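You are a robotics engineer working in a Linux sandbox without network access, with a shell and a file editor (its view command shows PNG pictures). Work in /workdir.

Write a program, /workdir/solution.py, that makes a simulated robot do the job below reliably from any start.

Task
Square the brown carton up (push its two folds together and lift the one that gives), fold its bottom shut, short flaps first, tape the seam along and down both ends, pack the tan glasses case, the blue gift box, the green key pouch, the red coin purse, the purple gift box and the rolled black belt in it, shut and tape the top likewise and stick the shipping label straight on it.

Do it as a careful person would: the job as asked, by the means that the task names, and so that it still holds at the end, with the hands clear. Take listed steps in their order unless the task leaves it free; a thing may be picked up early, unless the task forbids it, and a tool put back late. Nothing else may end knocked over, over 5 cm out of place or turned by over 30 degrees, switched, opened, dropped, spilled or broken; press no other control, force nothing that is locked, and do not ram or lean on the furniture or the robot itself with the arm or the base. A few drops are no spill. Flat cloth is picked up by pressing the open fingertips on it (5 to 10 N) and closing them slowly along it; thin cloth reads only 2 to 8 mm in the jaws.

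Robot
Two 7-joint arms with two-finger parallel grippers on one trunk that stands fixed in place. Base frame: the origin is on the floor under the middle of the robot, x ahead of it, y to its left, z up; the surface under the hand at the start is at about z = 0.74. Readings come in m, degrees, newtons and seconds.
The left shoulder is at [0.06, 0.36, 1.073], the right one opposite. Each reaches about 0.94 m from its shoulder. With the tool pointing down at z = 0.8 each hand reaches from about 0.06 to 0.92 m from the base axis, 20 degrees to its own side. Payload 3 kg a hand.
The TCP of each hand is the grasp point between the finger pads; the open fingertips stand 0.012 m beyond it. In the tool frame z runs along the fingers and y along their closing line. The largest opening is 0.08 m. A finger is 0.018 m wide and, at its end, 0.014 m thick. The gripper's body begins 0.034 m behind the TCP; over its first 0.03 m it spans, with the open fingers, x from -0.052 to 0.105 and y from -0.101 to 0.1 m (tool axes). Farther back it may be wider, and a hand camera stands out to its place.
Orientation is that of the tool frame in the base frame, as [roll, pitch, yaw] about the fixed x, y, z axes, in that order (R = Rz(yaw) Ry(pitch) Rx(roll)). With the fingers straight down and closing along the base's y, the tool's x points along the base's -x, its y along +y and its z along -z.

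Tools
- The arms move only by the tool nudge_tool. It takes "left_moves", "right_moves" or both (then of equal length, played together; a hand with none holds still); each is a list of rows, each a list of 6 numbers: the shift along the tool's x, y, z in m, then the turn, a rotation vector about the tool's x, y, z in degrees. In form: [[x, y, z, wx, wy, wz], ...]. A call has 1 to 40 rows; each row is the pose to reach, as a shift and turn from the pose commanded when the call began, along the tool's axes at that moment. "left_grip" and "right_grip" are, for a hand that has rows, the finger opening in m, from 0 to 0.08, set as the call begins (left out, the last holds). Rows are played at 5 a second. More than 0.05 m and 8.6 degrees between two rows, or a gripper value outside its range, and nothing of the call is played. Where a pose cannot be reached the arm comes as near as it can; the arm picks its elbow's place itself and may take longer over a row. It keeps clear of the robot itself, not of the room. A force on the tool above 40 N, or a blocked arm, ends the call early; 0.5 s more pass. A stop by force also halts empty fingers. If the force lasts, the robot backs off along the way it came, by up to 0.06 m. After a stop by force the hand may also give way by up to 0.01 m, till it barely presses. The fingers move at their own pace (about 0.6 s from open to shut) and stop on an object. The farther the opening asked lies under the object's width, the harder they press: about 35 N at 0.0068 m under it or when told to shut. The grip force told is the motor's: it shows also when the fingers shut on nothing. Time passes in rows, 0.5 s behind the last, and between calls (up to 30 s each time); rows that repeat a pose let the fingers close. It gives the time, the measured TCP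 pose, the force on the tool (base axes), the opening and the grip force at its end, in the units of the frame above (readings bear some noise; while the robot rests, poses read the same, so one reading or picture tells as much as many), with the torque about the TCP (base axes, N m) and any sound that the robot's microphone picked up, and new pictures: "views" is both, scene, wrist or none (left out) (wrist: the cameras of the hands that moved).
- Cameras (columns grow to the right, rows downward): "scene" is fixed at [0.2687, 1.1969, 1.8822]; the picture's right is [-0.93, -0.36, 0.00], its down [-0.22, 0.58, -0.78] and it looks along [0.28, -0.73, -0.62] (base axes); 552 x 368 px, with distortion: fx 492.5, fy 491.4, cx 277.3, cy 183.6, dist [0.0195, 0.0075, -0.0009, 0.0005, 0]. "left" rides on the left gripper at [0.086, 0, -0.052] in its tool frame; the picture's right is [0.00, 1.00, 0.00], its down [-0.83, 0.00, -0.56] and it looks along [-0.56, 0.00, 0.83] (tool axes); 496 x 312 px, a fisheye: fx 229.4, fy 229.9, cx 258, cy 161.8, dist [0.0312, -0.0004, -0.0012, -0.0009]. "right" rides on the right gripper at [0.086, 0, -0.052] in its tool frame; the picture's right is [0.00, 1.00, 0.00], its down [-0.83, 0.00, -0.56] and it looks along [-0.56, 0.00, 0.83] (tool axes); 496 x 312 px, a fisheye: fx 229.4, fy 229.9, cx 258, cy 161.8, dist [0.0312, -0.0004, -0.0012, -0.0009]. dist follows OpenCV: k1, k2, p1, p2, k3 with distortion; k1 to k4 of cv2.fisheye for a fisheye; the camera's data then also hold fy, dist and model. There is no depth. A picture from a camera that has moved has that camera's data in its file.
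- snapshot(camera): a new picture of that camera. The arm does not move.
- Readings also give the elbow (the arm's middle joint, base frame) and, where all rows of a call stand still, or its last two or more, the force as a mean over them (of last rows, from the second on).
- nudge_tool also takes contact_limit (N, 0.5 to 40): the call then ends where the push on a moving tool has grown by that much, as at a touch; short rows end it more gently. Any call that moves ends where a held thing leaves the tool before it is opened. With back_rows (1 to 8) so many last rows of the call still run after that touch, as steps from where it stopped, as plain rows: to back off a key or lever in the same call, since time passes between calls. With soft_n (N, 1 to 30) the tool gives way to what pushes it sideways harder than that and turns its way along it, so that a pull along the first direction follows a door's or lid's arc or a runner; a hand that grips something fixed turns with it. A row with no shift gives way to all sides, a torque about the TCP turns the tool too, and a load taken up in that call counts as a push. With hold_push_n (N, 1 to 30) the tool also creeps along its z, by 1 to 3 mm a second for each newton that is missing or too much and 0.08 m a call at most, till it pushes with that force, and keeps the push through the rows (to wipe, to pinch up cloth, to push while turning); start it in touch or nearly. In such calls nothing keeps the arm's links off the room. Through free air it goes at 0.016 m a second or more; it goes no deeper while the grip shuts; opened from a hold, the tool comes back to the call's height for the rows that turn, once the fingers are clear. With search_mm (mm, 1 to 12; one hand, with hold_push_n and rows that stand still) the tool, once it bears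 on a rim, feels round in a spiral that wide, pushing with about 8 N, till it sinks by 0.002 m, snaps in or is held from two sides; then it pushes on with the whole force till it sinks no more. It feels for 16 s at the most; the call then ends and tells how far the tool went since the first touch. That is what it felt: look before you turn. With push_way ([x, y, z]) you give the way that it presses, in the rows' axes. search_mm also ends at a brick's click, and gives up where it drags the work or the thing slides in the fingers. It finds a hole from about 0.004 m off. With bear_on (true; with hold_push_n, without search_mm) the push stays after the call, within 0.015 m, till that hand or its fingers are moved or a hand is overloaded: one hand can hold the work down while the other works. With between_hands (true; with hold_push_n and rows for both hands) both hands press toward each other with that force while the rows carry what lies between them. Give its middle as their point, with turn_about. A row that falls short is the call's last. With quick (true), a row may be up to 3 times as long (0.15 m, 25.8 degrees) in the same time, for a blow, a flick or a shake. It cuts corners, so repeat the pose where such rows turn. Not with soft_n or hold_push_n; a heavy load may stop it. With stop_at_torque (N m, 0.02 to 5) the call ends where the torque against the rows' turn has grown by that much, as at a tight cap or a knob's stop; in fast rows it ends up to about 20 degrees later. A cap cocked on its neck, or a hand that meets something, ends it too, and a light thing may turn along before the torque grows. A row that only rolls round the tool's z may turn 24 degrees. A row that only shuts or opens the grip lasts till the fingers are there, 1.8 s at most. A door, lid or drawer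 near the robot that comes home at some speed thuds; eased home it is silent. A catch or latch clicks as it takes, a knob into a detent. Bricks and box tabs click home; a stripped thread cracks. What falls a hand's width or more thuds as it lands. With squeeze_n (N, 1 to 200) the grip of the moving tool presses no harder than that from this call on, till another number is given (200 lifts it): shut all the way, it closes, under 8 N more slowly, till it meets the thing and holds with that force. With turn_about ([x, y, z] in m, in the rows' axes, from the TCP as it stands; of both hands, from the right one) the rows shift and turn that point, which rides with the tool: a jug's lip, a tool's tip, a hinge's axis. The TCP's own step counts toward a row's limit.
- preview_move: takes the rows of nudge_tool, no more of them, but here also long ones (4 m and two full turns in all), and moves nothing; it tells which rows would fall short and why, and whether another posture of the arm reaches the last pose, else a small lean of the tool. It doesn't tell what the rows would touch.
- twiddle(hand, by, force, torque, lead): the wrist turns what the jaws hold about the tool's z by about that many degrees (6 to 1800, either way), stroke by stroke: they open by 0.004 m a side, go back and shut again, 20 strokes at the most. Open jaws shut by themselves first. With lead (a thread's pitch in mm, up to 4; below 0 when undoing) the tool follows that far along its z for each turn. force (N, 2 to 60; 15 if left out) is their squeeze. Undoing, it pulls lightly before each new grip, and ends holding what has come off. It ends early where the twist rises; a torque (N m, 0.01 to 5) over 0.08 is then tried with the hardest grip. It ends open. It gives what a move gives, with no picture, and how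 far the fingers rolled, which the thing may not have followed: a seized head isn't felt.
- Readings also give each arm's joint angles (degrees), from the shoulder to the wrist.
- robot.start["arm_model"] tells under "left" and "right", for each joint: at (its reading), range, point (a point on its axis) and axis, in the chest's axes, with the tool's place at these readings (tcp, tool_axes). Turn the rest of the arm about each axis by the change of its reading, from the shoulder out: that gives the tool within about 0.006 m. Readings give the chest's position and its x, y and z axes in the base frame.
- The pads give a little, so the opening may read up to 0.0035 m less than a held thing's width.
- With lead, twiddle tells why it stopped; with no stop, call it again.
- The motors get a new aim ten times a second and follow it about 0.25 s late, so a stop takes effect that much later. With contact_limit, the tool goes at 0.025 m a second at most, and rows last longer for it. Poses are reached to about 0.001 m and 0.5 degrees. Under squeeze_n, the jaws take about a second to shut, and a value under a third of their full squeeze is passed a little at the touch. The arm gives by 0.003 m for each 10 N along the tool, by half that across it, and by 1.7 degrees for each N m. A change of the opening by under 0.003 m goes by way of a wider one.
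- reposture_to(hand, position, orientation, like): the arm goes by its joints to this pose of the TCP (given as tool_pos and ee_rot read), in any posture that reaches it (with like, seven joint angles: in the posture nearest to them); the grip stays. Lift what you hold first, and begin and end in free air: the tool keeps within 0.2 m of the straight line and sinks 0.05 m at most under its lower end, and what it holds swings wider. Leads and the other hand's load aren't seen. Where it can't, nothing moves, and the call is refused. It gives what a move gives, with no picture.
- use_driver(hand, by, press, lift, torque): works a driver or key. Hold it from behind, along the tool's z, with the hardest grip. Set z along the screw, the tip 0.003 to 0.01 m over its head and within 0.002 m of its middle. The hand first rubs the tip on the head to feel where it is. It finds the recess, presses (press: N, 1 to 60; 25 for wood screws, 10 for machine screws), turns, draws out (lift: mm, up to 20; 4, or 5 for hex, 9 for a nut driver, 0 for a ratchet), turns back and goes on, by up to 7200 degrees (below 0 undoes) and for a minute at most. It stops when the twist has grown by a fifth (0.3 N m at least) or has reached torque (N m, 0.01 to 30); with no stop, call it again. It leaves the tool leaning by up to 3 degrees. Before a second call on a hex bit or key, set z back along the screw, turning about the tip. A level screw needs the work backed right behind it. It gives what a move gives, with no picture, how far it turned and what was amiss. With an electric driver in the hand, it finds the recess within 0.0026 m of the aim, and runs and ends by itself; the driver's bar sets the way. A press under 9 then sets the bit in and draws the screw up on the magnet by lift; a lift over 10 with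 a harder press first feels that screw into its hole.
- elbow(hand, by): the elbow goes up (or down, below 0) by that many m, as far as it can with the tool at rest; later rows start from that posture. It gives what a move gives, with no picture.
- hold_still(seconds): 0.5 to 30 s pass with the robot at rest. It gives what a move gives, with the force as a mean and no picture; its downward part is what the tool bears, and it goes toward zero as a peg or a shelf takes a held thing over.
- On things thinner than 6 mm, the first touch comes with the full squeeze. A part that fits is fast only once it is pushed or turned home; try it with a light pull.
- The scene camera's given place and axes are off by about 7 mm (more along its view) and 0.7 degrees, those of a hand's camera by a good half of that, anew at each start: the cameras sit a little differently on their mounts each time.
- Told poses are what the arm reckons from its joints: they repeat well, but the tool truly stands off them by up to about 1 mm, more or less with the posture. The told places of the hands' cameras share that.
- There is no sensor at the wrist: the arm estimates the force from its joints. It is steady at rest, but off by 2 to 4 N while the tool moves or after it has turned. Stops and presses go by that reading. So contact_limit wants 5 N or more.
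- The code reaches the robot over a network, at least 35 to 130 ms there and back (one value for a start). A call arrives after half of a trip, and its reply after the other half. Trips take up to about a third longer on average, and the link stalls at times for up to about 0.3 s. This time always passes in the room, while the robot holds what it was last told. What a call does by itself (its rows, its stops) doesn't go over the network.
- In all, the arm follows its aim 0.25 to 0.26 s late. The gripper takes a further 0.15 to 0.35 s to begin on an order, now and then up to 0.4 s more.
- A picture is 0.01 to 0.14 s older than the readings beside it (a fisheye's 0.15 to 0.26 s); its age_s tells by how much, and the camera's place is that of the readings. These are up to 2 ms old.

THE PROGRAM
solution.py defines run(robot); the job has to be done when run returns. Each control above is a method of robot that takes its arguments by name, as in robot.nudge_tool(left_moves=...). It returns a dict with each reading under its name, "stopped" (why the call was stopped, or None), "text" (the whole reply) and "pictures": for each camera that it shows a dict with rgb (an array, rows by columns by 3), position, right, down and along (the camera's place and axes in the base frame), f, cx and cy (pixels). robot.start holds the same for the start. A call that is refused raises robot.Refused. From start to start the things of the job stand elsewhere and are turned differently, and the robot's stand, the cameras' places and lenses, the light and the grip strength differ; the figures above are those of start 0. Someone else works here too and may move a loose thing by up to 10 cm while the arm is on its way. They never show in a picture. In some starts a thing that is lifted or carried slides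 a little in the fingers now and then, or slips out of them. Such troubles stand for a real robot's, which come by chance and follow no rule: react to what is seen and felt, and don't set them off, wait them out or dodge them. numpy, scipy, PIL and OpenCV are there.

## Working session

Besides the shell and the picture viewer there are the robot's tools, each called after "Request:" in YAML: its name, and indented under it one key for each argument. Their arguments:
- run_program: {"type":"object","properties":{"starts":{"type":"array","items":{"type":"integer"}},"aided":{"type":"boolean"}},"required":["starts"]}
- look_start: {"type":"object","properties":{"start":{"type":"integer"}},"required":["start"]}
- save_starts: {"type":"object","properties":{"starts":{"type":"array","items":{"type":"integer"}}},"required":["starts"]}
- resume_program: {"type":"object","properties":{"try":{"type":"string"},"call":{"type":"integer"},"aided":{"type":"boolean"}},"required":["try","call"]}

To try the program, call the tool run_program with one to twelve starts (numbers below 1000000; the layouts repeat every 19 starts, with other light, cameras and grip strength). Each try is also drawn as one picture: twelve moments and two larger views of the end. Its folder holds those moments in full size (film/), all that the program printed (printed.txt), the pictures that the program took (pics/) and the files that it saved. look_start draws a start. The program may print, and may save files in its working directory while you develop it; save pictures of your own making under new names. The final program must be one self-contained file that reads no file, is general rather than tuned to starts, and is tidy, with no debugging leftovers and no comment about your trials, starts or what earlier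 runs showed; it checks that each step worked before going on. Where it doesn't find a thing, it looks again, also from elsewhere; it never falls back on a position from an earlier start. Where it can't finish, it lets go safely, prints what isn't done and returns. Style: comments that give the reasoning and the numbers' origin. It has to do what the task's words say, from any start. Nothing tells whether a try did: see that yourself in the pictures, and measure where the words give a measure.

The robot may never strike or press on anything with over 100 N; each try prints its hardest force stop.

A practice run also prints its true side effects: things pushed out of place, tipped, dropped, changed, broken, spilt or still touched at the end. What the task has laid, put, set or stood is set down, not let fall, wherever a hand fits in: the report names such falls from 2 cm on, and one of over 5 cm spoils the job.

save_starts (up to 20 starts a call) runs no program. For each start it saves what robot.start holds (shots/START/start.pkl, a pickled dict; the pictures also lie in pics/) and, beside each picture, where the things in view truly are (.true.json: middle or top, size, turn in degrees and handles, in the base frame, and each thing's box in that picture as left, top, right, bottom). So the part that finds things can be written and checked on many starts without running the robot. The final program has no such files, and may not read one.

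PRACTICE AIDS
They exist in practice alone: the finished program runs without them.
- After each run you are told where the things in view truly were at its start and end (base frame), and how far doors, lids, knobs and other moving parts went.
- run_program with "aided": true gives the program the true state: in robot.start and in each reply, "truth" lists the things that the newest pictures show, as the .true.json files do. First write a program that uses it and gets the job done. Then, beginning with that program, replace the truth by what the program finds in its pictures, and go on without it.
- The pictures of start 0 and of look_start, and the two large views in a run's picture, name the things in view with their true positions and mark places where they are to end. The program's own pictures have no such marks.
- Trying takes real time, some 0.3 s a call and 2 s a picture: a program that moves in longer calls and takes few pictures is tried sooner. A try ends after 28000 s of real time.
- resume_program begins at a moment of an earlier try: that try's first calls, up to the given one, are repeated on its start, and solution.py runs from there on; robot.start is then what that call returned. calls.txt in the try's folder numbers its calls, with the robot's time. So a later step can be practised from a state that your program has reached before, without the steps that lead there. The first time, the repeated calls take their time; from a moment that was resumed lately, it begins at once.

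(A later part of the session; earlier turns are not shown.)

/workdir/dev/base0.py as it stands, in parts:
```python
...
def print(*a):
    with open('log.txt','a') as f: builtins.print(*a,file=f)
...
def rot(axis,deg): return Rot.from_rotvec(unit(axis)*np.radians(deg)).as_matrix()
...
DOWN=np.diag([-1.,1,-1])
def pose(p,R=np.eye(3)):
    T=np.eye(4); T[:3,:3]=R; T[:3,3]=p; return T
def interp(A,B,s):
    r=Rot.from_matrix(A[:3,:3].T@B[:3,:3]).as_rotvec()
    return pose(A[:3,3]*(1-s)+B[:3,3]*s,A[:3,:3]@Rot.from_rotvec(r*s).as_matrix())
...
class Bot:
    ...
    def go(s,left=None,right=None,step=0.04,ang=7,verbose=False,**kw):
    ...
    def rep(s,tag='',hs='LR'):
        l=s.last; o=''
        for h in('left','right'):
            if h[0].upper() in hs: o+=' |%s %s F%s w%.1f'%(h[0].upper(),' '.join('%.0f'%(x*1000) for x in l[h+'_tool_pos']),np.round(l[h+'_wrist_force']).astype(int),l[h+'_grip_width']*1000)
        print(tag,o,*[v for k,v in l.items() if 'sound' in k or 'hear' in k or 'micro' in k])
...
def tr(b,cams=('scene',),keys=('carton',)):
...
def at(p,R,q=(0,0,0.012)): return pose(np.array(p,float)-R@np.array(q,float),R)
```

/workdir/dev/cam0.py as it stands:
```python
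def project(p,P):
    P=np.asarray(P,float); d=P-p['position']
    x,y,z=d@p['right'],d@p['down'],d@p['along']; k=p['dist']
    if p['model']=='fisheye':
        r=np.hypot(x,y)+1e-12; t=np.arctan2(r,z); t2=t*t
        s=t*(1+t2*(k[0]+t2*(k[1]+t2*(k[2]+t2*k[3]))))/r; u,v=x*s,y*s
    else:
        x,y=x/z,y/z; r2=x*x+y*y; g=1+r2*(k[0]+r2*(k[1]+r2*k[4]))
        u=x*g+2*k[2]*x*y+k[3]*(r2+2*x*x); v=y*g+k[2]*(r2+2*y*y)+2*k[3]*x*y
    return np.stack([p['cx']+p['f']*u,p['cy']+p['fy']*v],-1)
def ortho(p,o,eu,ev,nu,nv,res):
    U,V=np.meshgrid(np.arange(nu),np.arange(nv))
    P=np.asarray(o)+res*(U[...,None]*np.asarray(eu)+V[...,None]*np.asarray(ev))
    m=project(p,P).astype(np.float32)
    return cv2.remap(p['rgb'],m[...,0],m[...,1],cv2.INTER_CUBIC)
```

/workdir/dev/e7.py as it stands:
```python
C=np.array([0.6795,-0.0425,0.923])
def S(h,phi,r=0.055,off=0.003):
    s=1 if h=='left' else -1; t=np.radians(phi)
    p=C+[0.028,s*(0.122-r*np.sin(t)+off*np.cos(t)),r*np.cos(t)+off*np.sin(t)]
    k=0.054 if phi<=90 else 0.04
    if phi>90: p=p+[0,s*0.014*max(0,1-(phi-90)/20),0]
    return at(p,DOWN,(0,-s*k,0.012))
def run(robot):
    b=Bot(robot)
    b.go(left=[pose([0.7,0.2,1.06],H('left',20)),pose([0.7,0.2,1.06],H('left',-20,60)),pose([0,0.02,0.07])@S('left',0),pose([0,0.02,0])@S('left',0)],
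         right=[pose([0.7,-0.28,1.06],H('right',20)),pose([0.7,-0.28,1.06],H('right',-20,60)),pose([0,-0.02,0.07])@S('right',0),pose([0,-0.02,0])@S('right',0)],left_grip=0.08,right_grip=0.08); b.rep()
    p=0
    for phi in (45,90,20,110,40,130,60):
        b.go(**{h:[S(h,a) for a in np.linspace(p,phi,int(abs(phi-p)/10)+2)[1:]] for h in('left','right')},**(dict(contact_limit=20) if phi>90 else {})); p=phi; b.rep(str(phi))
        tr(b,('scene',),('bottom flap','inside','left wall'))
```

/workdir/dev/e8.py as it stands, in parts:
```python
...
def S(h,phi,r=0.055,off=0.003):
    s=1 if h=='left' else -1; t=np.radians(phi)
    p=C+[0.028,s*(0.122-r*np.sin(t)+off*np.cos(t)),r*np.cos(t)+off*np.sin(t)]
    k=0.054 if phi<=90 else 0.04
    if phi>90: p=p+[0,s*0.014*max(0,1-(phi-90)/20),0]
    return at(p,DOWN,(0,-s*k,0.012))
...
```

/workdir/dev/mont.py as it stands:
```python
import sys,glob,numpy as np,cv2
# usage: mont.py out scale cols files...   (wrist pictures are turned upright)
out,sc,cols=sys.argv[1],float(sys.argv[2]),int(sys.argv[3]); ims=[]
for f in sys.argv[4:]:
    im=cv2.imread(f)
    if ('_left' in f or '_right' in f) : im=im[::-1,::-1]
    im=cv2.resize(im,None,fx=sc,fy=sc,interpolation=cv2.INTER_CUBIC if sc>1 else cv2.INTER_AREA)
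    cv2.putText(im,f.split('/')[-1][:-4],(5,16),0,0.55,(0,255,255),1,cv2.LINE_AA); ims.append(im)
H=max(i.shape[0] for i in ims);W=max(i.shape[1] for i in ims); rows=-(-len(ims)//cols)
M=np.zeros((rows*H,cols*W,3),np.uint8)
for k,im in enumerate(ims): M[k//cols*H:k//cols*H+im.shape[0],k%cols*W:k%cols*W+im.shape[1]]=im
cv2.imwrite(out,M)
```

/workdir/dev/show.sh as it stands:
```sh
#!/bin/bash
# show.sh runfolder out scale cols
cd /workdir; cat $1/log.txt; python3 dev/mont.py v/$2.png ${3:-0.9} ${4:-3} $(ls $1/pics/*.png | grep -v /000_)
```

```bash
cd /workdir
sed -n '1,/^def run/p' dev/e7.py | head -n -1 > dev/e8.py; cat >> dev/e8.py <<'EOF'
BX=pose([0.65,-0.02,0.927],rot(Z,-12))
def Lf(h,phi,r=0.055,off=0.003):
    s=1 if h=='left' else -1; t=np.radians(phi)
    p=[0,s*(0.087-r*np.sin(t)+off*np.cos(t)),r*np.cos(t)+off*np.sin(t)]
    return BX@at(p,rot(X,-s*25)@rot(Z,-s*90)@DOWN,(-0.009 if phi<60 else 0.009,0,0.012))
def run(robot):
    b=Bot(robot)
    robot.hold_still(seconds=20)
    b.go(**{h:[S(h,a) for a in np.linspace(120,50,8)] for h in('left','right')})
    tr(b,('scene',),('bottom flap','inside','left wall'))
    b.go(left=pose([0.71,0.1,1.06],DOWN),right=pose([0.71,-0.19,1.06],DOWN))
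    B0=pose([0.679,-0.041,0.927],rot(Z,-91)); g=pose([0,-0.087,0.072],rot(Z,180)@DOWN)
    b.go(left=pose([0.68,0.25,1.08],rot(Z,-102)@DOWN),right=[pose([0.62,-0.19,1.06],rot(Z,80)@DOWN),pose([0,0,0.06])@B0@g,B0@g],right_grip=0.04)
    b.go(right=B0@g,right_grip=0,squeeze_n=15); b.rep('grip')
    b.go(right=[interp(B0,BX,s)@g for s in np.linspace(0,1,14)]); b.rep()
    b.go(right=BX@g,right_grip=0.04)
    b.go(left=[b.cmd['left']]*2+[pose([0,0.02,0.07])@Lf('left',0),pose([0,0.02,0])@Lf('left',0)],
         right=[pose([0,0,0.07])@BX@g,pose([0.62,-0.2,1.08],rot(Z,80)@DOWN),pose([0,-0.02,0.07])@Lf('right',0),pose([0,-0.02,0])@Lf('right',0)],right_grip=0.08); b.rep()
    tr(b,('left',),('bottom flap','inside','left wall'))
    p=0
    for phi in (15,30,50,70,90,20):
        b.go(**{h:[Lf(h,a) for a in np.linspace(p,phi,int(abs(phi-p)/10)+2)[1:]] for h in('left','right')}); p=phi; b.rep(str(phi))
        tr(b,('scene',),('bottom flap','inside','left wall'))
EOF
cat dev/base0.py dev/e8.py > solution.py
```

```text
(no output)
```

Request:
resume_program:
  try: "017_start2"
  call: 57
  aided: true

```text
start 2: the program ran to its end; ended at 137 s after 22 calls; force stops 4, the hardest at 48 N; side effects: order carton back bottom is still touched; order carton front bottom is still touched; picture: runs/018_start2/film.png
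truly, at the start (base frame, m): brown carton middle [0.738, 0.035, 0.742], turned -90.0 degrees; tan glasses case middle [0.737, 0.368, 0.756], turned 106.0 degrees; brown carton inside top [0.693, 0.035, 0.828], turned -90.0 degrees; blue gift box middle [0.707, -0.547, 0.751], turned -17.0 degrees; green key pouch middle [0.595, -0.501, 0.751], turned 97.0 degrees; red coin purse middle [0.735, 0.24, 0.752], turned -167.0 degrees; purple gift box middle [0.88, -0.517, 0.754], turned 151.0 degrees; rolled black belt middle [0.64, 0.277, 0.755], turned 103.0 degrees; shipping label middle [0.848, 0.3, 0.815], turned -90.0 degrees; brown carton right bottom flap middle [0.648, -0.17, 0.745], turned to -0.0 degrees (shut 90.0, open 0.0); brown carton back bottom flap middle [0.644, -0.135, 0.752], turned to 0.0 degrees (shut 90.0, open 0.0); brown carton left bottom flap middle [0.648, 0.07, 0.749], turned to 0.0 degrees (shut 90.0, open 0.0); brown carton back wall middle [0.738, -0.135, 0.752], turned to 178.0 degrees (shut 90.0, open 0.0); brown carton front bottom flap middle [0.644, 0.035, 0.742], turned to 0.0 degrees (shut 90.0, open 0.0); red tape gun middle [0.752, -0.35, 0.769], turned 0.0 degrees; brown carton left wall middle [0.738, 0.07, 0.749], turned to 2.0 degrees (shut 90.0, open 0.0)
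truly, at the end (base frame, m): brown carton middle [0.647, -0.103, 0.876], turned -12.0 degrees; tan glasses case middle [0.737, 0.368, 0.756], turned 106.0 degrees; red coin purse middle [0.735, 0.24, 0.752], turned -167.0 degrees; rolled black belt middle [0.64, 0.277, 0.755], turned 103.0 degrees; shipping label middle [0.848, 0.3, 0.815], turned -90.0 degrees; brown carton front bottom flap middle [0.649, -0.096, 0.97], turned to 9.7 degrees (shut 90.0, open 0.0); brown carton back bottom flap middle [0.681, 0.06, 0.97], turned to 9.6 degrees (shut 90.0, open 0.0); brown carton back wall middle [0.682, 0.067, 0.876], turned to 90.0 degrees (shut 90.0, open 0.0); brown carton left bottom flap middle [0.587, -0.001, 0.932], turned to 77.7 degrees (shut 90.0, open 0.0); brown carton left wall middle [0.545, 0.007, 0.876], turned to 90.0 degrees (shut 90.0, open 0.0); brown carton front top flap middle [0.647, -0.102, 0.783], turned to 1.3 degrees (shut 90.0, open 0.0); brown carton back top flap middle [0.682, 0.067, 0.783], turned to 0.1 degrees (shut 90.0, open 0.0); brown carton left top flap middle [0.545, 0.007, 0.787], turned to -0.0 degrees (shut 90.0, open 0.0); label feeder middle [0.874, 0.3, 0.777], turned -90.0 degrees
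truly, parts that move: brown carton right bottom flap turns from 90 (shut) to 0 (open) degrees: -0 at the start, -0 to 127.8 on the way, 77.4 at the end; brown carton back bottom flap turns from 90 (shut) to 0 (open) degrees: 0 at the start, 0 to 12.1 on the way, 9.6 at the end; brown carton left bottom flap turns from 90 (shut) to 0 (open) degrees: 0 at the start, 0 to 128.4 on the way, 77.7 at the end; brown carton back wall turns from 90 (shut) to 0 (open) degrees: 178 at the start, 89.8 to 178 on the way, 90 at the end; brown carton front bottom flap turns from 90 (shut) to 0 (open) degrees: 0 at the start, 0 to 12.2 on the way, 9.7 at the end; brown carton left wall turns from 90 (shut) to 0 (open) degrees: 2 at the start, 2 to 90.2 on the way, 90 at the end; brown carton right wall turns from 90 (shut) to 0 (open) degrees: 90.1 at the start, 87.7 to 90.2 on the way, 90.1 at the end; brown carton left top flap turns from 90 (shut) to 0 (open) degrees: -0 at the start, -0 to -0 on the way, -0 at the end
```

```bash
cd /workdir && dev/show.sh $(ls -d runs/* | tail -1) a 0.7 4
```

```text
   TRUTH brown carton inside [0.679, -0.041, 0.921] yaw -90.0 tilt None; right bottom flap=77.4; left bottom flap=77.8; left wall=89.1; back bottom flap=0; front bottom flap=0.7
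grip  |L 680 250 1080 F[ 3 -5  7] w80.0 |R 592 -40 996 F[-1 -4  0] w3.5
  |L 680 250 1080 F[ 2 -5  8] w80.0 |R 633 -106 996 F[-2 -4  0] w3.1
  |L 672 101 988 F[ 3 -6  9] w80.0 |R 628 -141 988 F[-2 -2  1] w80.0
   TRUTH brown carton inside [0.651, -0.021, 0.921] yaw -12.0 tilt None; front bottom flap=0.4; back bottom flap=0; left bottom flap=77.7; right bottom flap=77.3; left wall=87.7
15  |L 669 71 987 F[ 3  3 10] w80.0 |R 633 -111 986 F[ -1 -10  -1] w80.0
   TRUTH front bottom flap=10.2; back bottom flap=9.8; left bottom flap=78; right bottom flap=77.6; left wall=89.6
30  |L 671 70 986 F[ 2 26 18] w80.0 |R 636 -107 986 F[ -9 -32  11] w80.0
   TRUTH front bottom flap=12.2; back bottom flap=12.1; left bottom flap=78.2; right bottom flap=77.9; left wall=89.9
resync left stopped in row 2 (right hand): the force on the tool passed its limit  [0.038 1.456]
resync right stopped in row 2 (right hand): the force on the tool passed its limit  [0.0325 1.0551]
50  |L 673 72 987 F[ 4 -1  9] w80.0 |R 638 -108 986 F[-2 -7  0] w80.0
   TRUTH front bottom flap=11.1; back bottom flap=10.9; left bottom flap=77.7; right bottom flap=77.5; left wall=89.9
resync left stopped in row 3 (right hand): the force on the tool passed its limit  [0.0648 1.1298]
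resync right stopped in row 3 (right hand): the force on the tool passed its limit  [0.0619 1.077 ]
70  |L 676 70 986 F[ 7 -1 11] w80.0 |R 640 -111 984 F[ -6 -12  -1] w80.0
   TRUTH front bottom flap=10.6; back bottom flap=10.8; left bottom flap=77.8; right bottom flap=77.5; left wall=90
resync left stopped in row 2 (right hand): the force on the tool passed its limit  [0.0816 1.5111]
resync right stopped in row 2 (right hand): the force on the tool passed its limit  [0.071  1.1359]
90  |L 679 75 985 F[ 3 -1 11] w80.0 |R 643 -108 984 F[-3 -8  2] w80.0
   TRUTH front bottom flap=10; back bottom flap=9.4; left bottom flap=77.7; right bottom flap=77.4; left wall=89.7
resync left stopped in row 2 (right hand): the force on the tool passed its limit  [0.0148 1.9325]
resync right stopped in row 2 (right hand): the force on the tool passed its limit  [0.0162 1.5677]
20  |L 679 71 985 F[ 7 -1  9] w80.0 |R 646 -111 983 F[-5 -8  2] w80.0
   TRUTH front bottom flap=9.7; back bottom flap=9.9; left bottom flap=77.7; right bottom flap=77.4; left wall=90.1
```

View /workdir/v/a.png

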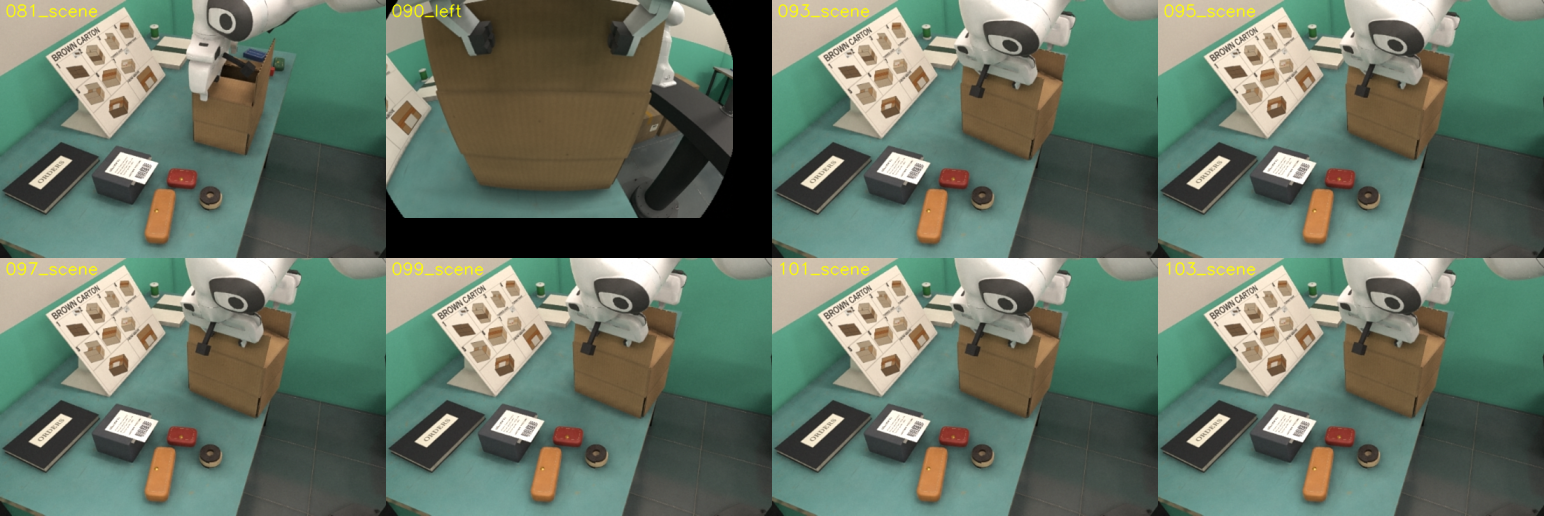

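```bash
cd /workdir
sed -n '1,/^def run/p' dev/e7.py | head -n -1 > dev/e9.py; cat >> dev/e9.py <<'EOF'
def run(robot):
    b=Bot(robot)
    def rr(a): return min(0.055,0.04/max(1e-3,np.sin(np.radians(a-90))))
    def mv(l0,l1,r0,r1,**k):
        b.go(left=[S('left',a,rr(a)) for a in np.linspace(l0,l1,7)],right=[S('right',a,rr(a)) for a in np.linspace(r0,r1,7)],**k)
    def t(s): b.rep(s); tr(b,('scene',),('left bottom flap','right bottom flap'))
    mv(130,130,130,145); t('145')
    mv(130,130,145,60); t('back')
    mv(130,130,60,160); t('160')
    mv(130,60,160,60); t('back: left 8s')
    mv(60,130,60,160); robot.hold_still(seconds=10); mv(130,130,160,60); t('right 10 s')
    robot.hold_still(seconds=20); mv(130,60,60,60); t('left 40 s')
    mv(60,130,60,60); robot.hold_still(seconds=30); mv(130,60,60,60); t('left 70 s')
    robot.hold_still(seconds=20); t('wait')
EOF
cat dev/base0.py dev/e9.py > solution.py
```

```text
(no output)
```

Request:
resume_program:
  try: "017_start2"
  call: 57
  aided: true

```text
start 2: the program ran to its end; ended at 189 s after 21 calls; force stops 0; side effects: none; picture: runs/019_start2/film.png
truly, at the start (base frame, m): brown carton middle [0.738, 0.035, 0.742], turned -90.0 degrees; tan glasses case middle [0.737, 0.368, 0.756], turned 106.0 degrees; brown carton inside top [0.693, 0.035, 0.828], turned -90.0 degrees; blue gift box middle [0.707, -0.547, 0.751], turned -17.0 degrees; green key pouch middle [0.595, -0.501, 0.751], turned 97.0 degrees; red coin purse middle [0.735, 0.24, 0.752], turned -167.0 degrees; purple gift box middle [0.88, -0.517, 0.754], turned 151.0 degrees; rolled black belt middle [0.64, 0.277, 0.755], turned 103.0 degrees; shipping label middle [0.848, 0.3, 0.815], turned -90.0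 degrees; brown carton right bottom flap middle [0.648, -0.17, 0.745], turned to -0.0 degrees (shut 90.0, open 0.0); brown carton back bottom flap middle [0.644, -0.135, 0.752], turned to 0.0 degrees (shut 90.0, open 0.0); brown carton left bottom flap middle [0.648, 0.07, 0.749], turned to 0.0 degrees (shut 90.0, open 0.0); brown carton back wall middle [0.738, -0.135, 0.752], turned to 178.0 degrees (shut 90.0, open 0.0); brown carton front bottom flap middle [0.644, 0.035, 0.742], turned to 0.0 degrees (shut 90.0, open 0.0); red tape gun middle [0.752, -0.35, 0.769], turned 0.0 degrees; brown carton left wall middle [0.738, 0.07, 0.749], turned to 2.0 degrees (shut 90.0, open 0.0)
truly, at the end (base frame, m): brown carton middle [0.596, -0.034, 0.876], turned -87.0 degrees; tan glasses case middle [0.737, 0.368, 0.756], turned 106.0 degrees; brown carton inside top [0.682, -0.029, 0.921], turned -87.0 degrees; blue gift box middle [0.707, -0.547, 0.751], turned -17.0 degrees; green key pouch middle [0.595, -0.501, 0.751], turned 97.0 degrees; red coin purse middle [0.735, 0.24, 0.752], turned -167.0 degrees; purple gift box middle [0.88, -0.517, 0.754], turned 151.0 degrees; rolled black belt middle [0.64, 0.277, 0.755], turned 103.0 degrees; shipping label middle [0.848, 0.3, 0.815], turned -90.0 degrees; brown carton left bottom flap middle [0.677, 0.046, 0.927], turned to 85.6 degrees (shut 90.0, open 0.0); brown carton right bottom flap middle [0.689, -0.111, 0.925], turned to 87.9 degrees (shut 90.0, open 0.0); brown carton right wall middle [0.689, -0.154, 0.876], turned to 87.7 degrees (shut 90.0, open 0.0); brown carton left wall middle [0.676, 0.089, 0.876], turned to 87.7 degrees (shut 90.0, open 0.0); brown carton back bottom flap middle [0.769, -0.031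, 0.97], turned to 0.0 degrees (shut 90.0, open 0.0); brown carton back wall middle [0.769, -0.031, 0.876], turned to 92.3 degrees (shut 90.0, open 0.0); brown carton front bottom flap middle [0.596, -0.034, 0.97], turned to 0.4 degrees (shut 90.0, open 0.0)
truly, parts that move: brown carton right bottom flap turns from 90 (shut) to 0 (open) degrees: -0 at the start, -0 to 153 on the way, 87.9 at the end; brown carton back bottom flap turns from 90 (shut) to 0 (open) degrees: 0 at the start, 0 to 0 on the way, 0 at the end; brown carton left bottom flap turns from 90 (shut) to 0 (open) degrees: 0 at the start, 0 to 138 on the way, 85.6 at the end; brown carton back wall turns from 90 (shut) to 0 (open) degrees: 178 at the start, 90.6 to 178 on the way, 92.3 at the end; brown carton front bottom flap turns from 90 (shut) to 0 (open) degrees: 0 at the start, 0 to 0.7 on the way, 0.4 at the end; brown carton left wall turns from 90 (shut) to 0 (open) degrees: 2 at the start, 2 to 89.4 on the way, 87.7 at the end; brown carton right wall turns from 90 (shut) to 0 (open) degrees: 89.2 at the start, 87.7 to 89.4 on the way, 87.7 at the end; brown carton left top flap turns from 90 (shut) to 0 (open) degrees: -0 at the start, -0 to -0 on the way, -0 at the end
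```

```bash
cd /workdir; cat $(ls -d runs/* | tail -1)/log.txt
```

```text
145  |L 707 76 901 F[ 2 -3  4] w80.0 |R 707 -173 895 F[0 2 1] w80.0
   TRUTH left bottom flap=130.2; right bottom flap=142.8
back  |L 708 77 901 F[1 0 5] w80.0 |R 708 -173 963 F[ 1 -2  0] w80.0
   TRUTH left bottom flap=130.4; right bottom flap=76.4
160  |L 707 75 900 F[ 2 -3  3] w80.0 |R 707 -187 893 F[ 0  2 -1] w80.0
   TRUTH left bottom flap=134.4; right bottom flap=153
back: left 8s  |L 708 89 963 F[ 1  1 -1] w80.0 |R 708 -173 963 F[ 0 -1 -2] w80.0
   TRUTH right bottom flap=82.5; left bottom flap=77.9
right 10 s  |L 708 77 901 F[1 1 4] w80.0 |R 707 -173 964 F[-1 -1 -1] w80.0
   TRUTH left bottom flap=133.8; right bottom flap=88.1
left 40 s  |L 707 89 964 F[1 0 0] w80.0 |R 708 -173 963 F[-1  0 -1] w80.0
   TRUTH left bottom flap=83.8; right bottom flap=88
left 70 s  |L 708 89 964 F[ 1 -1  0] w80.0 |R 708 -173 963 F[ 0 -1  1] w80.0
   TRUTH left bottom flap=85.6; right bottom flap=87.9
wait  |L 708 89 964 F[ 1 -1  0] w80.0 |R 708 -173 963 F[ 0 -1  1] w80.0
   TRUTH left bottom flap=85.6; right bottom flap=87.9
```

```bash
cd /workdir
cat > dev/e10.py <<'EOF'
BX=pose([0.65,-0.02,0.927],rot(Z,-12))
NOSE=np.array([-0.196,-0.034,0]);RG=np.array([Z,-Y,X]).T
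def G(x,z,a,y=0): return BX@at([x,y,z],rot(Z,90)@rot(X,a)@RG,NOSE)
def Lf(h,phi,r=0.055,off=0.003):
    s=1 if h=='left' else -1; t=np.radians(phi)
    p=[0,s*(0.087-r*np.sin(t)+off*np.cos(t)),r*np.cos(t)+off*np.sin(t)]
    return BX@at(p,rot(X,-s*25)@rot(Z,-s*90)@DOWN,(-0.009 if phi<60 else 0.009,0,0.012))
def run(robot):
    b=Bot(robot)
    b.go(left=pose([0.71,0.1,1.06],DOWN),right=pose([0.71,-0.19,1.06],DOWN))
    B0=pose([0.6825,-0.0325,0.927],rot(Z,-87)); g=pose([0,-0.087,0.072],rot(Z,180)@DOWN)
    b.go(left=pose([0.68,0.25,1.08],rot(Z,-102)@DOWN),right=[pose([0.62,-0.19,1.06],rot(Z,80)@DOWN),pose([0,0,0.06])@B0@g,B0@g],right_grip=0.04)
    b.go(right=B0@g,right_grip=0,squeeze_n=15)
    b.go(right=[interp(B0,BX,s)@g for s in np.linspace(0,1,14)])
    b.go(right=BX@g,right_grip=0.04,squeeze_n=200)
    b.go(left=[b.cmd['left']]*2+[pose([0,0.02,0.07])@Lf('left',0),pose([0,0.02,0])@Lf('left',0)],
         right=[pose([0,0,0.07])@BX@g,pose([0.62,-0.2,1.08],rot(Z,80)@DOWN),pose([0,-0.02,0.07])@Lf('right',0),pose([0,-0.02,0])@Lf('right',0)],right_grip=0.08); b.rep()
    p=0
    for phi in (25,35,45,60,90,30):
        b.go(**{h:[Lf(h,a) for a in np.linspace(p,phi,int(abs(phi-p)/10)+2)[1:]] for h in('left','right')}); p=phi; b.rep(str(phi))
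        tr(b,('scene',),('bottom flap',))
        if b.last['stopped']: return
    RL=rot(Y,-15)@DOWN
    b.go(left=[pose([0,0.02,0.06])@b.cmd['left'],pose([0.63,0.08,1.05],rot(Z,-60)@DOWN),BX@at([-0.06,0,0.09],RL)],right=[pose([0,-0.06,0.06])@b.cmd['right'],pose([0.68,-0.3,1.05],rot(Z,40)@DOWN),pose([0.70,-0.367,0.95],DOWN)],right_grip=0.05)
    b.go(left=BX@at([-0.06,0,0.000],RL),right=pose([0.70,-0.367,0.769],DOWN),step=0.02); b.rep('held')
    b.go(right=b.cmd['right'],right_grip=0)
    b.go(right=[pose([0.70,-0.367,1.1],DOWN),pose([-0.02,-0.15,0])@G(0.16,0.03,5),G(0.16,0.03,5),G(0.15,-0.05,5)]); b.rep('ready'); print(b.last['right_joint angles'])
    tr(b,('left','right','scene'),('bottom flap','inside','tape'))
EOF
cat dev/base0.py dev/e10.py > solution.py; tail -3 runs/019_start2/calls.txt
```

```text
76 168.8 s snapshot
77 189.4 s hold_still
78 189.4 s snapshot
```

Request:
resume_program:
  try: "019_start2"
  call: 75
  aided: true

```text
start 2: the program ran to its end; ended at 213 s after 25 calls; force stops 1, the hardest at 44 N; side effects: order carton back bottom is still touched; order carton front bottom is still touched; picture: runs/020_start2/film.png
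truly, at the start (base frame, m): brown carton middle [0.738, 0.035, 0.742], turned -90.0 degrees; tan glasses case middle [0.737, 0.368, 0.756], turned 106.0 degrees; brown carton inside top [0.693, 0.035, 0.828], turned -90.0 degrees; blue gift box middle [0.707, -0.547, 0.751], turned -17.0 degrees; green key pouch middle [0.595, -0.501, 0.751], turned 97.0 degrees; red coin purse middle [0.735, 0.24, 0.752], turned -167.0 degrees; purple gift box middle [0.88, -0.517, 0.754], turned 151.0 degrees; rolled black belt middle [0.64, 0.277, 0.755], turned 103.0 degrees; shipping label middle [0.848, 0.3, 0.815], turned -90.0 degrees; brown carton right bottom flap middle [0.648, -0.17, 0.745], turned to -0.0 degrees (shut 90.0, open 0.0); brown carton back bottom flap middle [0.644, -0.135, 0.752], turned to 0.0 degrees (shut 90.0, open 0.0); brown carton left bottom flap middle [0.648, 0.07, 0.749], turned to 0.0 degrees (shut 90.0, open 0.0); brown carton back wall middle [0.738, -0.135, 0.752], turned to 178.0 degrees (shut 90.0, open 0.0); brown carton front bottom flap middle [0.644, 0.035, 0.742], turned to 0.0 degrees (shut 90.0, open 0.0); red tape gun middle [0.752, -0.35, 0.769], turned 0.0 degrees; brown carton left wall middle [0.738, 0.07, 0.749], turned to 2.0 degrees (shut 90.0, open 0.0)
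truly, at the end (base frame, m): brown carton middle [0.631, -0.108, 0.876], turned -12.0 degrees; tan glasses case middle [0.737, 0.368, 0.756], turned 106.0 degrees; brown carton inside top [0.649, -0.023, 0.921], turned -12.0 degrees; blue gift box middle [0.707, -0.547, 0.751], turned -17.0 degrees; green key pouch middle [0.595, -0.501, 0.751], turned 97.0 degrees; red coin purse middle [0.735, 0.24, 0.752], turned -167.0 degrees; purple gift box middle [0.88, -0.517, 0.754], turned 151.0 degrees; rolled black belt middle [0.64, 0.277, 0.755], turned 103.0 degrees; shipping label middle [0.848, 0.3, 0.815], turned -90.0 degrees; brown carton left bottom flap middle [0.573, -0.008, 0.924], turned to 89.2 degrees (shut 90.0, open 0.0); brown carton front bottom flap middle [0.639, -0.067, 0.938], turned to 75.4 degrees (shut 90.0, open 0.0); brown carton back bottom flap middle [0.662, 0.021, 0.938], turned to 75.0 degrees (shut 90.0, open 0.0); brown carton left wall middle [0.531, 0.002, 0.876], turned to 88.7 degrees (shut 90.0, open 0.0); brown carton back wall middle [0.67, 0.061, 0.876], turned to 91.3 degrees (shut 90.0, open 0.0); brown carton right bottom flap middle [0.728, -0.039, 0.924], turned to 89.2 degrees (shut 90.0, open 0.0); brown carton left top flap middle [0.531, 0.002, 0.786], turned to -0.0 degrees (shut 90.0, open 0.0)
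truly, parts that move: brown carton right bottom flap turns from 90 (shut) to 0 (open) degrees: -0 at the start, -0 to 153 on the way, 89.2 at the end; brown carton back bottom flap turns from 90 (shut) to 0 (open) degrees: 0 at the start, 0 to 85 on the way, 75 at the end; brown carton left bottom flap turns from 90 (shut) to 0 (open) degrees: 0 at the start, 0 to 138 on the way, 89.2 at the end; brown carton back wall turns from 90 (shut) to 0 (open) degrees: 178 at the start, 90.2 to 178 on the way, 91.3 at the end; brown carton front bottom flap turns from 90 (shut) to 0 (open) degrees: 0 at the start, -0.1 to 86.7 on the way, 75.4 at the end; brown carton left wall turns from 90 (shut) to 0 (open) degrees: 2 at the start, 2 to 89.8 on the way, 88.7 at the end; brown carton right wall turns from 90 (shut) to 0 (open) degrees: 89.2 at the start, 87.7 to 89.8 on the way, 88.8 at the end; brown carton left top flap turns from 90 (shut) to 0 (open) degrees: -0 at the start, -0 to -0 on the way, -0 at the end
```

```bash
cd /workdir && R=$(ls -d runs/* | tail -1); cat $R/log.txt; tail -4 $R/calls.txt; python3 dev/mont.py v/a.png 0.8 4 $(ls $R/pics/*.png | tail -4)
```

```text
  |L 671 100 989 F[ 4 -5  9] w80.0 |R 629 -141 989 F[-2 -3  0] w80.0
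25  |L 668 61 986 F[ 2  3 11] w80.0 |R 635 -102 986 F[ -2 -11   2] w80.0
   TRUTH back bottom flap=20.5; front bottom flap=19; left bottom flap=84.4; right bottom flap=87.9
35  |L 666 52 982 F[ 1  4 12] w80.0 |R 637 -94 983 F[  2 -11   3] w80.0
   TRUTH back bottom flap=31.4; front bottom flap=28.4; left bottom flap=85.1; right bottom flap=87.9
45  |L 665 44 977 F[ 2  1 14] w80.0 |R 638 -86 977 F[ 1 -9  5] w80.0
   TRUTH back bottom flap=41; front bottom flap=39.6; right bottom flap=87.9; left bottom flap=87.4
60  |L 659 19 973 F[ 2  1 10] w80.0 |R 642 -58 972 F[-2 -8  3] w80.0
   TRUTH back bottom flap=57.2; front bottom flap=61; left bottom flap=88.7; right bottom flap=88.5
90  |L 657 9 948 F[ 1  1 16] w80.0 |R 644 -50 947 F[-3 -5  5] w80.0
   TRUTH back bottom flap=85; front bottom flap=86.7; left bottom flap=89.6; right bottom flap=89.5
30  |L 666 54 983 F[ 3 -6  7] w80.0 |R 634 -94 982 F[-2 -2  0] w80.0
   TRUTH front bottom flap=43; back bottom flap=42; left bottom flap=87.9; right bottom flap=88.1
resync left stopped in row 10 (right hand): the force on the tool passed its limit [0.0164 0.8091]
resync right stopped in row 10 (right hand): the force on the tool passed its limit [0.0291 1.1448]
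held  |L 590 -10 955 F[ 0 -1  8] w80.0 |R 706 -369 798 F[0 0 3] w49.9
ready  |L 590 -9 955 F[-1  1 11] w80.0 |R 844 -63 1070 F[ 2  3 -1] w0.0
[-13.0, 56.5, 39.4, 67.4, 72.4, 55.2, 66.7]
   TRUTH brown carton inside [0.649, -0.023, 0.921] yaw -12.0 tilt None; left bottom flap=89.2; front bottom flap=75.4; back bottom flap=75; right bottom flap=89.2
97 212.4 s nudge_tool
98 212.4 s snapshot
99 212.5 s snapshot
100 212.6 s snapshot
```

View /workdir/v/a.png

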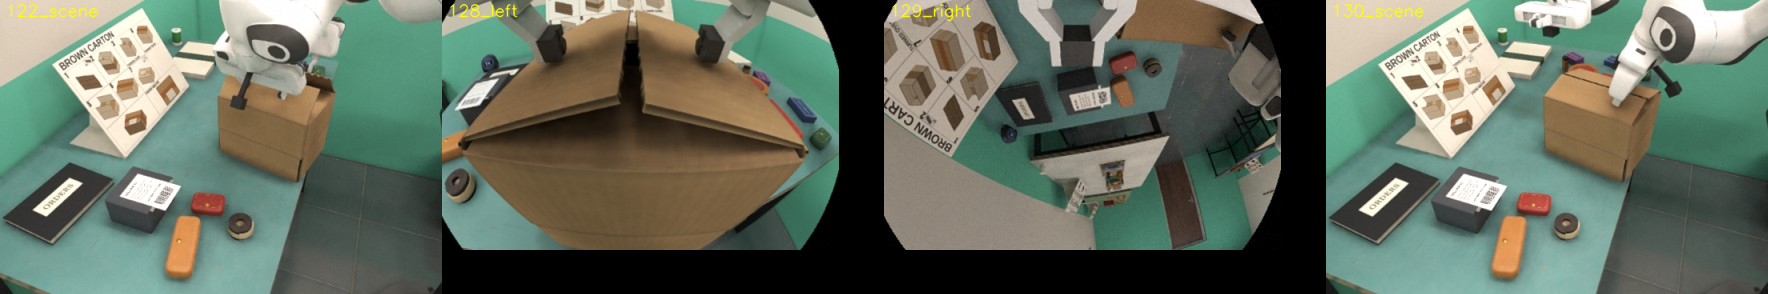

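```bash
cd /workdir
sed -n '1,/^def run/p' dev/e10.py | head -n -1 > dev/g.py; cat > dev/e11.py <<'EOF'
def run(robot):
    b=Bot(robot); RL=rot(Y,-15)@DOWN
    b.go(right=pose([0.70,-0.367,0.95],DOWN),left=BX@at([-0.06,0,0.000],RL)); b.rep('held')
    tr(b,('right',),('gun',)); t=[t for t in b.truth if 'gun' in t['name']][0]
    T=pose(t['centre'],rot(Z,t['yaw']))@pose([-0.056,-0.017,0],DOWN)
    b.go(right=[pose([0,0,0.06])@T,T],step=0.02)
    b.go(right=b.cmd['right'],right_grip=0)
    b.go(right=[pose([0,0,0.1])@T,pose([0.70,-0.367,1.1],DOWN),pose([-0.02,-0.15,0])@G(0.16,0.03,5),G(0.16,0.03,5),G(0.155,-0.05,5)]); b.rep('ready'); print(b.last['right_joint angles'])
    tr(b,('left','right','scene'),('bottom flap','inside','tape'))
    for x in(0.137,0.132,0.127):
        b.go(right=G(x,-0.046,5)); b.rep(str(x))
    for z in(-0.03,-0.015,0.005):
        b.go(right=G(0.129,z,5),step=0.005); b.rep(str(z))
    tr(b,('scene',),('inside','tape'))
    b.go(right=[G(0.127,0.013,3),G(0.12,0.016,0),G(0.10,0.014,0)],step=0.005); b.rep('top')
    b.go(right=[G(0.07,0.014,0)],step=0.005); b.rep('top')
    tr(b,('left','scene'),('bottom flap','inside','tape'))
EOF
cat dev/base0.py dev/g.py dev/e11.py > solution.py; tail -8 runs/020_start2/calls.txt
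```

```text
93 196.3 s snapshot
94 200.5 s nudge_tool
95 203.2 s nudge_tool
96 204.8 s nudge_tool
97 212.4 s nudge_tool
98 212.4 s snapshot
99 212.5 s snapshot
100 212.6 s snapshot
```

Request:
resume_program:
  try: "020_start2"
  call: 94
  aided: true

```text
start 2: the program crashed; ended at 202 s after 2 calls; force stops 0; side effects: order carton back bottom is still touched; order carton front bottom is still touched; picture: runs/021_start2/film.png
truly, at the start (base frame, m): brown carton middle [0.738, 0.035, 0.742], turned -90.0 degrees; tan glasses case middle [0.737, 0.368, 0.756], turned 106.0 degrees; brown carton inside top [0.693, 0.035, 0.828], turned -90.0 degrees; blue gift box middle [0.707, -0.547, 0.751], turned -17.0 degrees; green key pouch middle [0.595, -0.501, 0.751], turned 97.0 degrees; red coin purse middle [0.735, 0.24, 0.752], turned -167.0 degrees; purple gift box middle [0.88, -0.517, 0.754], turned 151.0 degrees; rolled black belt middle [0.64, 0.277, 0.755], turned 103.0 degrees; shipping label middle [0.848, 0.3, 0.815], turned -90.0 degrees; brown carton right bottom flap middle [0.648, -0.17, 0.745], turned to -0.0 degrees (shut 90.0, open 0.0); brown carton back bottom flap middle [0.644, -0.135, 0.752], turned to 0.0 degrees (shut 90.0, open 0.0); brown carton left bottom flap middle [0.648, 0.07, 0.749], turned to 0.0 degrees (shut 90.0, open 0.0); brown carton back wall middle [0.738, -0.135, 0.752], turned to 178.0 degrees (shut 90.0, open 0.0); brown carton front bottom flap middle [0.644, 0.035, 0.742], turned to 0.0 degrees (shut 90.0, open 0.0); red tape gun middle [0.752, -0.35, 0.769], turned 0.0 degrees; brown carton left wall middle [0.738, 0.07, 0.749], turned to 2.0 degrees (shut 90.0, open 0.0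)
truly, at the end (base frame, m): brown carton middle [0.629, -0.109, 0.876], turned -12.0 degrees; tan glasses case middle [0.737, 0.368, 0.756], turned 106.0 degrees; brown carton inside top [0.647, -0.024, 0.921], turned -12.0 degrees; blue gift box middle [0.707, -0.547, 0.751], turned -17.0 degrees; green key pouch middle [0.595, -0.501, 0.751], turned 97.0 degrees; red coin purse middle [0.735, 0.24, 0.752], turned -167.0 degrees; purple gift box middle [0.88, -0.517, 0.754], turned 151.0 degrees; rolled black belt middle [0.64, 0.277, 0.755], turned 103.0 degrees; shipping label middle [0.848, 0.3, 0.815], turned -90.0 degrees; brown carton left bottom flap middle [0.572, -0.009, 0.923], turned to 89.6 degrees (shut 90.0, open 0.0); brown carton back bottom flap middle [0.659, 0.018, 0.93], turned to 86.5 degrees (shut 90.0, open 0.0); brown carton front bottom flap middle [0.638, -0.067, 0.929], turned to 86.8 degrees (shut 90.0, open 0.0); brown carton left wall middle [0.53, 0.001, 0.876], turned to 88.9 degrees (shut 90.0, open 0.0); brown carton back wall middle [0.668, 0.06, 0.876], turned to 91.1 degrees (shut 90.0, open 0.0); brown carton right bottom flap middle [0.726, -0.04, 0.924], turned to 89.6 degrees (shut 90.0, open 0.0); brown carton left top flap middle [0.53, 0.001, 0.786], turned to -0.0 degrees (shut 90.0, open 0.0)
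truly, parts that move: brown carton right bottom flap turns from 90 (shut) to 0 (open) degrees: -0 at the start, -0 to 89.6 on the way, 89.6 at the end; brown carton back bottom flap turns from 90 (shut) to 0 (open) degrees: 0 at the start, 0 to 86.5 on the way, 86.5 at the end; brown carton left bottom flap turns from 90 (shut) to 0 (open) degrees: 0 at the start, 0 to 89.6 on the way, 89.6 at the end; brown carton back wall turns from 90 (shut) to 0 (open) degrees: 178 at the start, 90.2 to 178 on the way, 91.1 at the end; brown carton front bottom flap turns from 90 (shut) to 0 (open) degrees: 0 at the start, -0.1 to 86.8 on the way, 86.8 at the end; brown carton left wall turns from 90 (shut) to 0 (open) degrees: 2 at the start, 2 to 89.8 on the way, 88.9 at the end; brown carton right wall turns from 90 (shut) to 0 (open) degrees: 87.7 at the start, 87.7 to 89.8 on the way, 88.8 at the end; brown carton left top flap turns from 90 (shut) to 0 (open) degrees: -0 at the start, -0 to -0 on the way, -0 at the end
Traceback (most recent call last):
  File "solution.py", line 127, in run
    tr(b,('right',),('gun',)); t=[t for t in b.truth if 'gun' in t['name']][0]
                                 ~~~~~~~~~~~~~~~~~~~~~~~~~~~~~~~~~~~~~~~~~~^^^
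IndexError: list index out of range
```

```bash
cd /workdir && cat > dev/last.sh <<'EOF'
#!/bin/bash
# last.sh npics scale cols
cd /workdir; R=$(ls -d runs/* | tail -1); cat $R/log.txt; tail -1 $R/calls.txt; python3 dev/mont.py v/a.png ${2:-0.8} ${3:-4} $(ls $R/pics/*.png | tail -${1:-4}); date
EOF
chmod +x dev/last.sh; dev/last.sh 6 1 3
```

```text
held  |L 589 -8 946 F[ 1  2 16] w79.6 |R 700 -368 950 F[-1 -1 -2] w49.9
   TRUTH 
96 201.8 s snapshot
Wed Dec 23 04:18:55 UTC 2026
```

View /workdir/v/a.png

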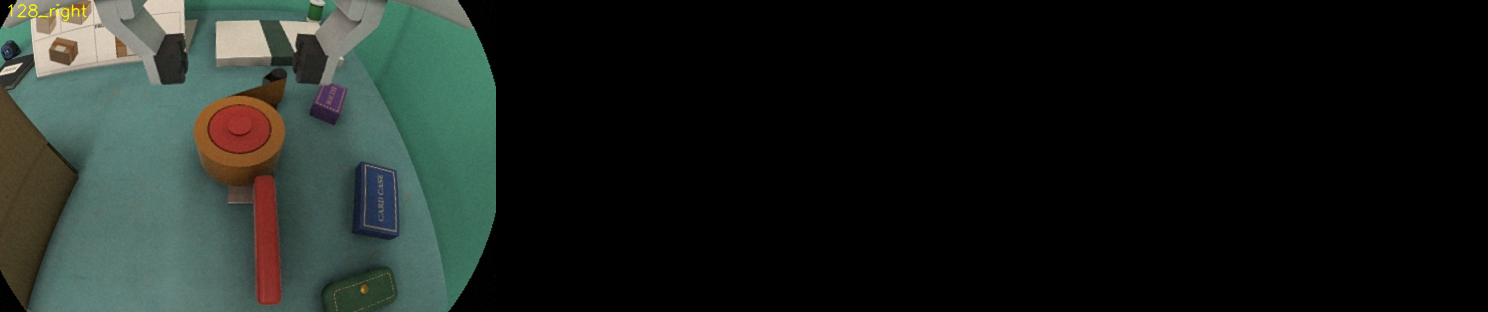

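```bash
cd /workdir && cat >> dev/cam0.py <<'EOF'
def load(f):
    import json
    p=json.load(open(f[:-4]+'.json')); p={k:(np.array(v) if isinstance(v,list) else v) for k,v in p.items()}
    p['rgb']=cv2.imread(f)[...,::-1].copy(); return p
EOF
cat runs/021_start2/pics/128_right.json; python3 - <<'EOF'
import numpy as np,cv2
exec(open('dev/cam0.py').read())
p=load('runs/021_start2/pics/128_right.png')
for z in(0.785,0.795):
  im=ortho(p,[0.55,-0.5,z],[1,0,0],[0,1,0],400,300,0.001).astype(float)
  m=((im[...,0]>2.2*im[...,1])&(im[...,2]>0.75*im[...,1])).astype(np.uint8)
  n,l,s,c=cv2.connectedComponentsWithStats(m)
  for i in range(1,n):
    if s[i,4]>300: r=cv2.minAreaRect(np.argwhere(l==i)[:,::-1]);print(z,np.array(r[0])/1000+[0.55,-0.5],r[1:])
EOF
```

```text
{"position": [0.6143, -0.3684, 1.0026], "right": [-0.0024, 1.0, -0.001], "down": [0.827, 0.0026, 0.5622], "along": [0.5622, 0.0005, -0.827], "f": 229.4, "cx": 258.0, "cy": 161.8, "fy": 229.9, "dist": [0.0312, -0.0004, -0.0012, -0.0009], "model": "fisheye", "age_s": 0.225}0.785 [ 0.79507692 -0.37061539] ((72.66572570800781, 72.66572570800781), 33.690067291259766)
0.785 [ 0.6635 -0.3965] ((19.0, 127.0), 90.0)
0.795 [ 0.78685811 -0.37039865] ((69.86483001708984, 69.05110168457031), 54.462318420410156)
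0.795 [ 0.661 -0.395] ((18.0, 122.0), 90.0)
```

```bash
cd /workdir && python3 - <<'EOF'
s=open('dev/e11.py').read().split('\n')
s=[l for l in s if "t=[t for t" not in l]
s=[("    T=pose([0.697,-0.3965,0.769],DOWN)" if l.startswith('    T=pose') else l) for l in s]
open('dev/e11.py','w').write('\n'.join(s))
EOF
cat dev/base0.py dev/g.py dev/e11.py > solution.py
```

```text
(no output)
```

Request:
resume_program:
  try: "020_start2"
  call: 94
  aided: true

```text
start 2: the program ran to its end; ended at 225 s after 18 calls; force stops 0; side effects: order carton back bottom is still touched; order carton front bottom is still touched; order gun is still touched; picture: runs/022_start2/film.png
truly, at the start (base frame, m): brown carton middle [0.738, 0.035, 0.742], turned -90.0 degrees; tan glasses case middle [0.737, 0.368, 0.756], turned 106.0 degrees; brown carton inside top [0.693, 0.035, 0.828], turned -90.0 degrees; blue gift box middle [0.707, -0.547, 0.751], turned -17.0 degrees; green key pouch middle [0.595, -0.501, 0.751], turned 97.0 degrees; red coin purse middle [0.735, 0.24, 0.752], turned -167.0 degrees; purple gift box middle [0.88, -0.517, 0.754], turned 151.0 degrees; rolled black belt middle [0.64, 0.277, 0.755], turned 103.0 degrees; shipping label middle [0.848, 0.3, 0.815], turned -90.0 degrees; brown carton right bottom flap middle [0.648, -0.17, 0.745], turned to -0.0 degrees (shut 90.0, open 0.0); brown carton back bottom flap middle [0.644, -0.135, 0.752], turned to 0.0 degrees (shut 90.0, open 0.0); brown carton left bottom flap middle [0.648, 0.07, 0.749], turned to 0.0 degrees (shut 90.0, open 0.0); brown carton back wall middle [0.738, -0.135, 0.752], turned to 178.0 degrees (shut 90.0, open 0.0); brown carton front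 bottom flap middle [0.644, 0.035, 0.742], turned to 0.0 degrees (shut 90.0, open 0.0); red tape gun middle [0.752, -0.35, 0.769], turned 0.0 degrees; brown carton left wall middle [0.738, 0.07, 0.749], turned to 2.0 degrees (shut 90.0, open 0.0)
truly, at the end (base frame, m): brown carton middle [0.629, -0.109, 0.876], turned -12.0 degrees; tan glasses case middle [0.737, 0.368, 0.756], turned 106.0 degrees; brown carton inside top [0.647, -0.024, 0.921], turned -12.0 degrees; blue gift box middle [0.707, -0.547, 0.751], turned -17.0 degrees; green key pouch middle [0.595, -0.501, 0.751], turned 97.0 degrees; red coin purse middle [0.735, 0.24, 0.752], turned -167.0 degrees; purple gift box middle [0.88, -0.517, 0.754], turned 151.0 degrees; rolled black belt middle [0.64, 0.277, 0.755], turned 103.0 degrees; shipping label middle [0.848, 0.3, 0.815], turned -90.0 degrees; brown carton left bottom flap middle [0.572, -0.008, 0.923], turned to 90.0 degrees (shut 90.0, open 0.0); brown carton back bottom flap middle [0.659, 0.018, 0.927], turned to 90.3 degrees (shut 90.0, open 0.0); brown carton front bottom flap middle [0.638, -0.067, 0.927], turned to 90.3 degrees (shut 90.0, open 0.0); red tape gun middle [0.769, -0.045, 1.082], turned 133.0 degrees; brown carton left wall middle [0.53, 0.001, 0.876], turned to 88.9 degrees (shut 90.0, open 0.0); brown carton back wall middle [0.668, 0.06, 0.876], turned to 91.1 degrees (shut 90.0, open 0.0); brown carton left top flap middle [0.53, 0.001, 0.786], turned to -0.0 degrees (shut 90.0, open 0.0)
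truly, parts that move: brown carton right bottom flap turns from 90 (shut) to 0 (open) degrees: -0 at the start, -0 to -0 on the way, -0 at the end; brown carton back bottom flap turns from 90 (shut) to 0 (open) degrees: 0 at the start, 0 to 90.3 on the way, 90.3 at the end; brown carton left bottom flap turns from 90 (shut) to 0 (open) degrees: 0 at the start, 0 to 90 on the way, 90 at the end; brown carton back wall turns from 90 (shut) to 0 (open) degrees: 178 at the start, 91.1 to 178 on the way, 91.1 at the end; brown carton front bottom flap turns from 90 (shut) to 0 (open) degrees: 0 at the start, 0 to 90.3 on the way, 90.3 at the end; brown carton left wall turns from 90 (shut) to 0 (open) degrees: 2 at the start, 2 to 88.9 on the way, 88.9 at the end; brown carton left top flap turns from 90 (shut) to 0 (open) degrees: -0 at the start, -0 to -0 on the way, -0 at the end; brown carton back top flap turns from 90 (shut) to 0 (open) degrees: 1.3 at the start, 1 to 1.4 on the way, 1.4 at the end
```

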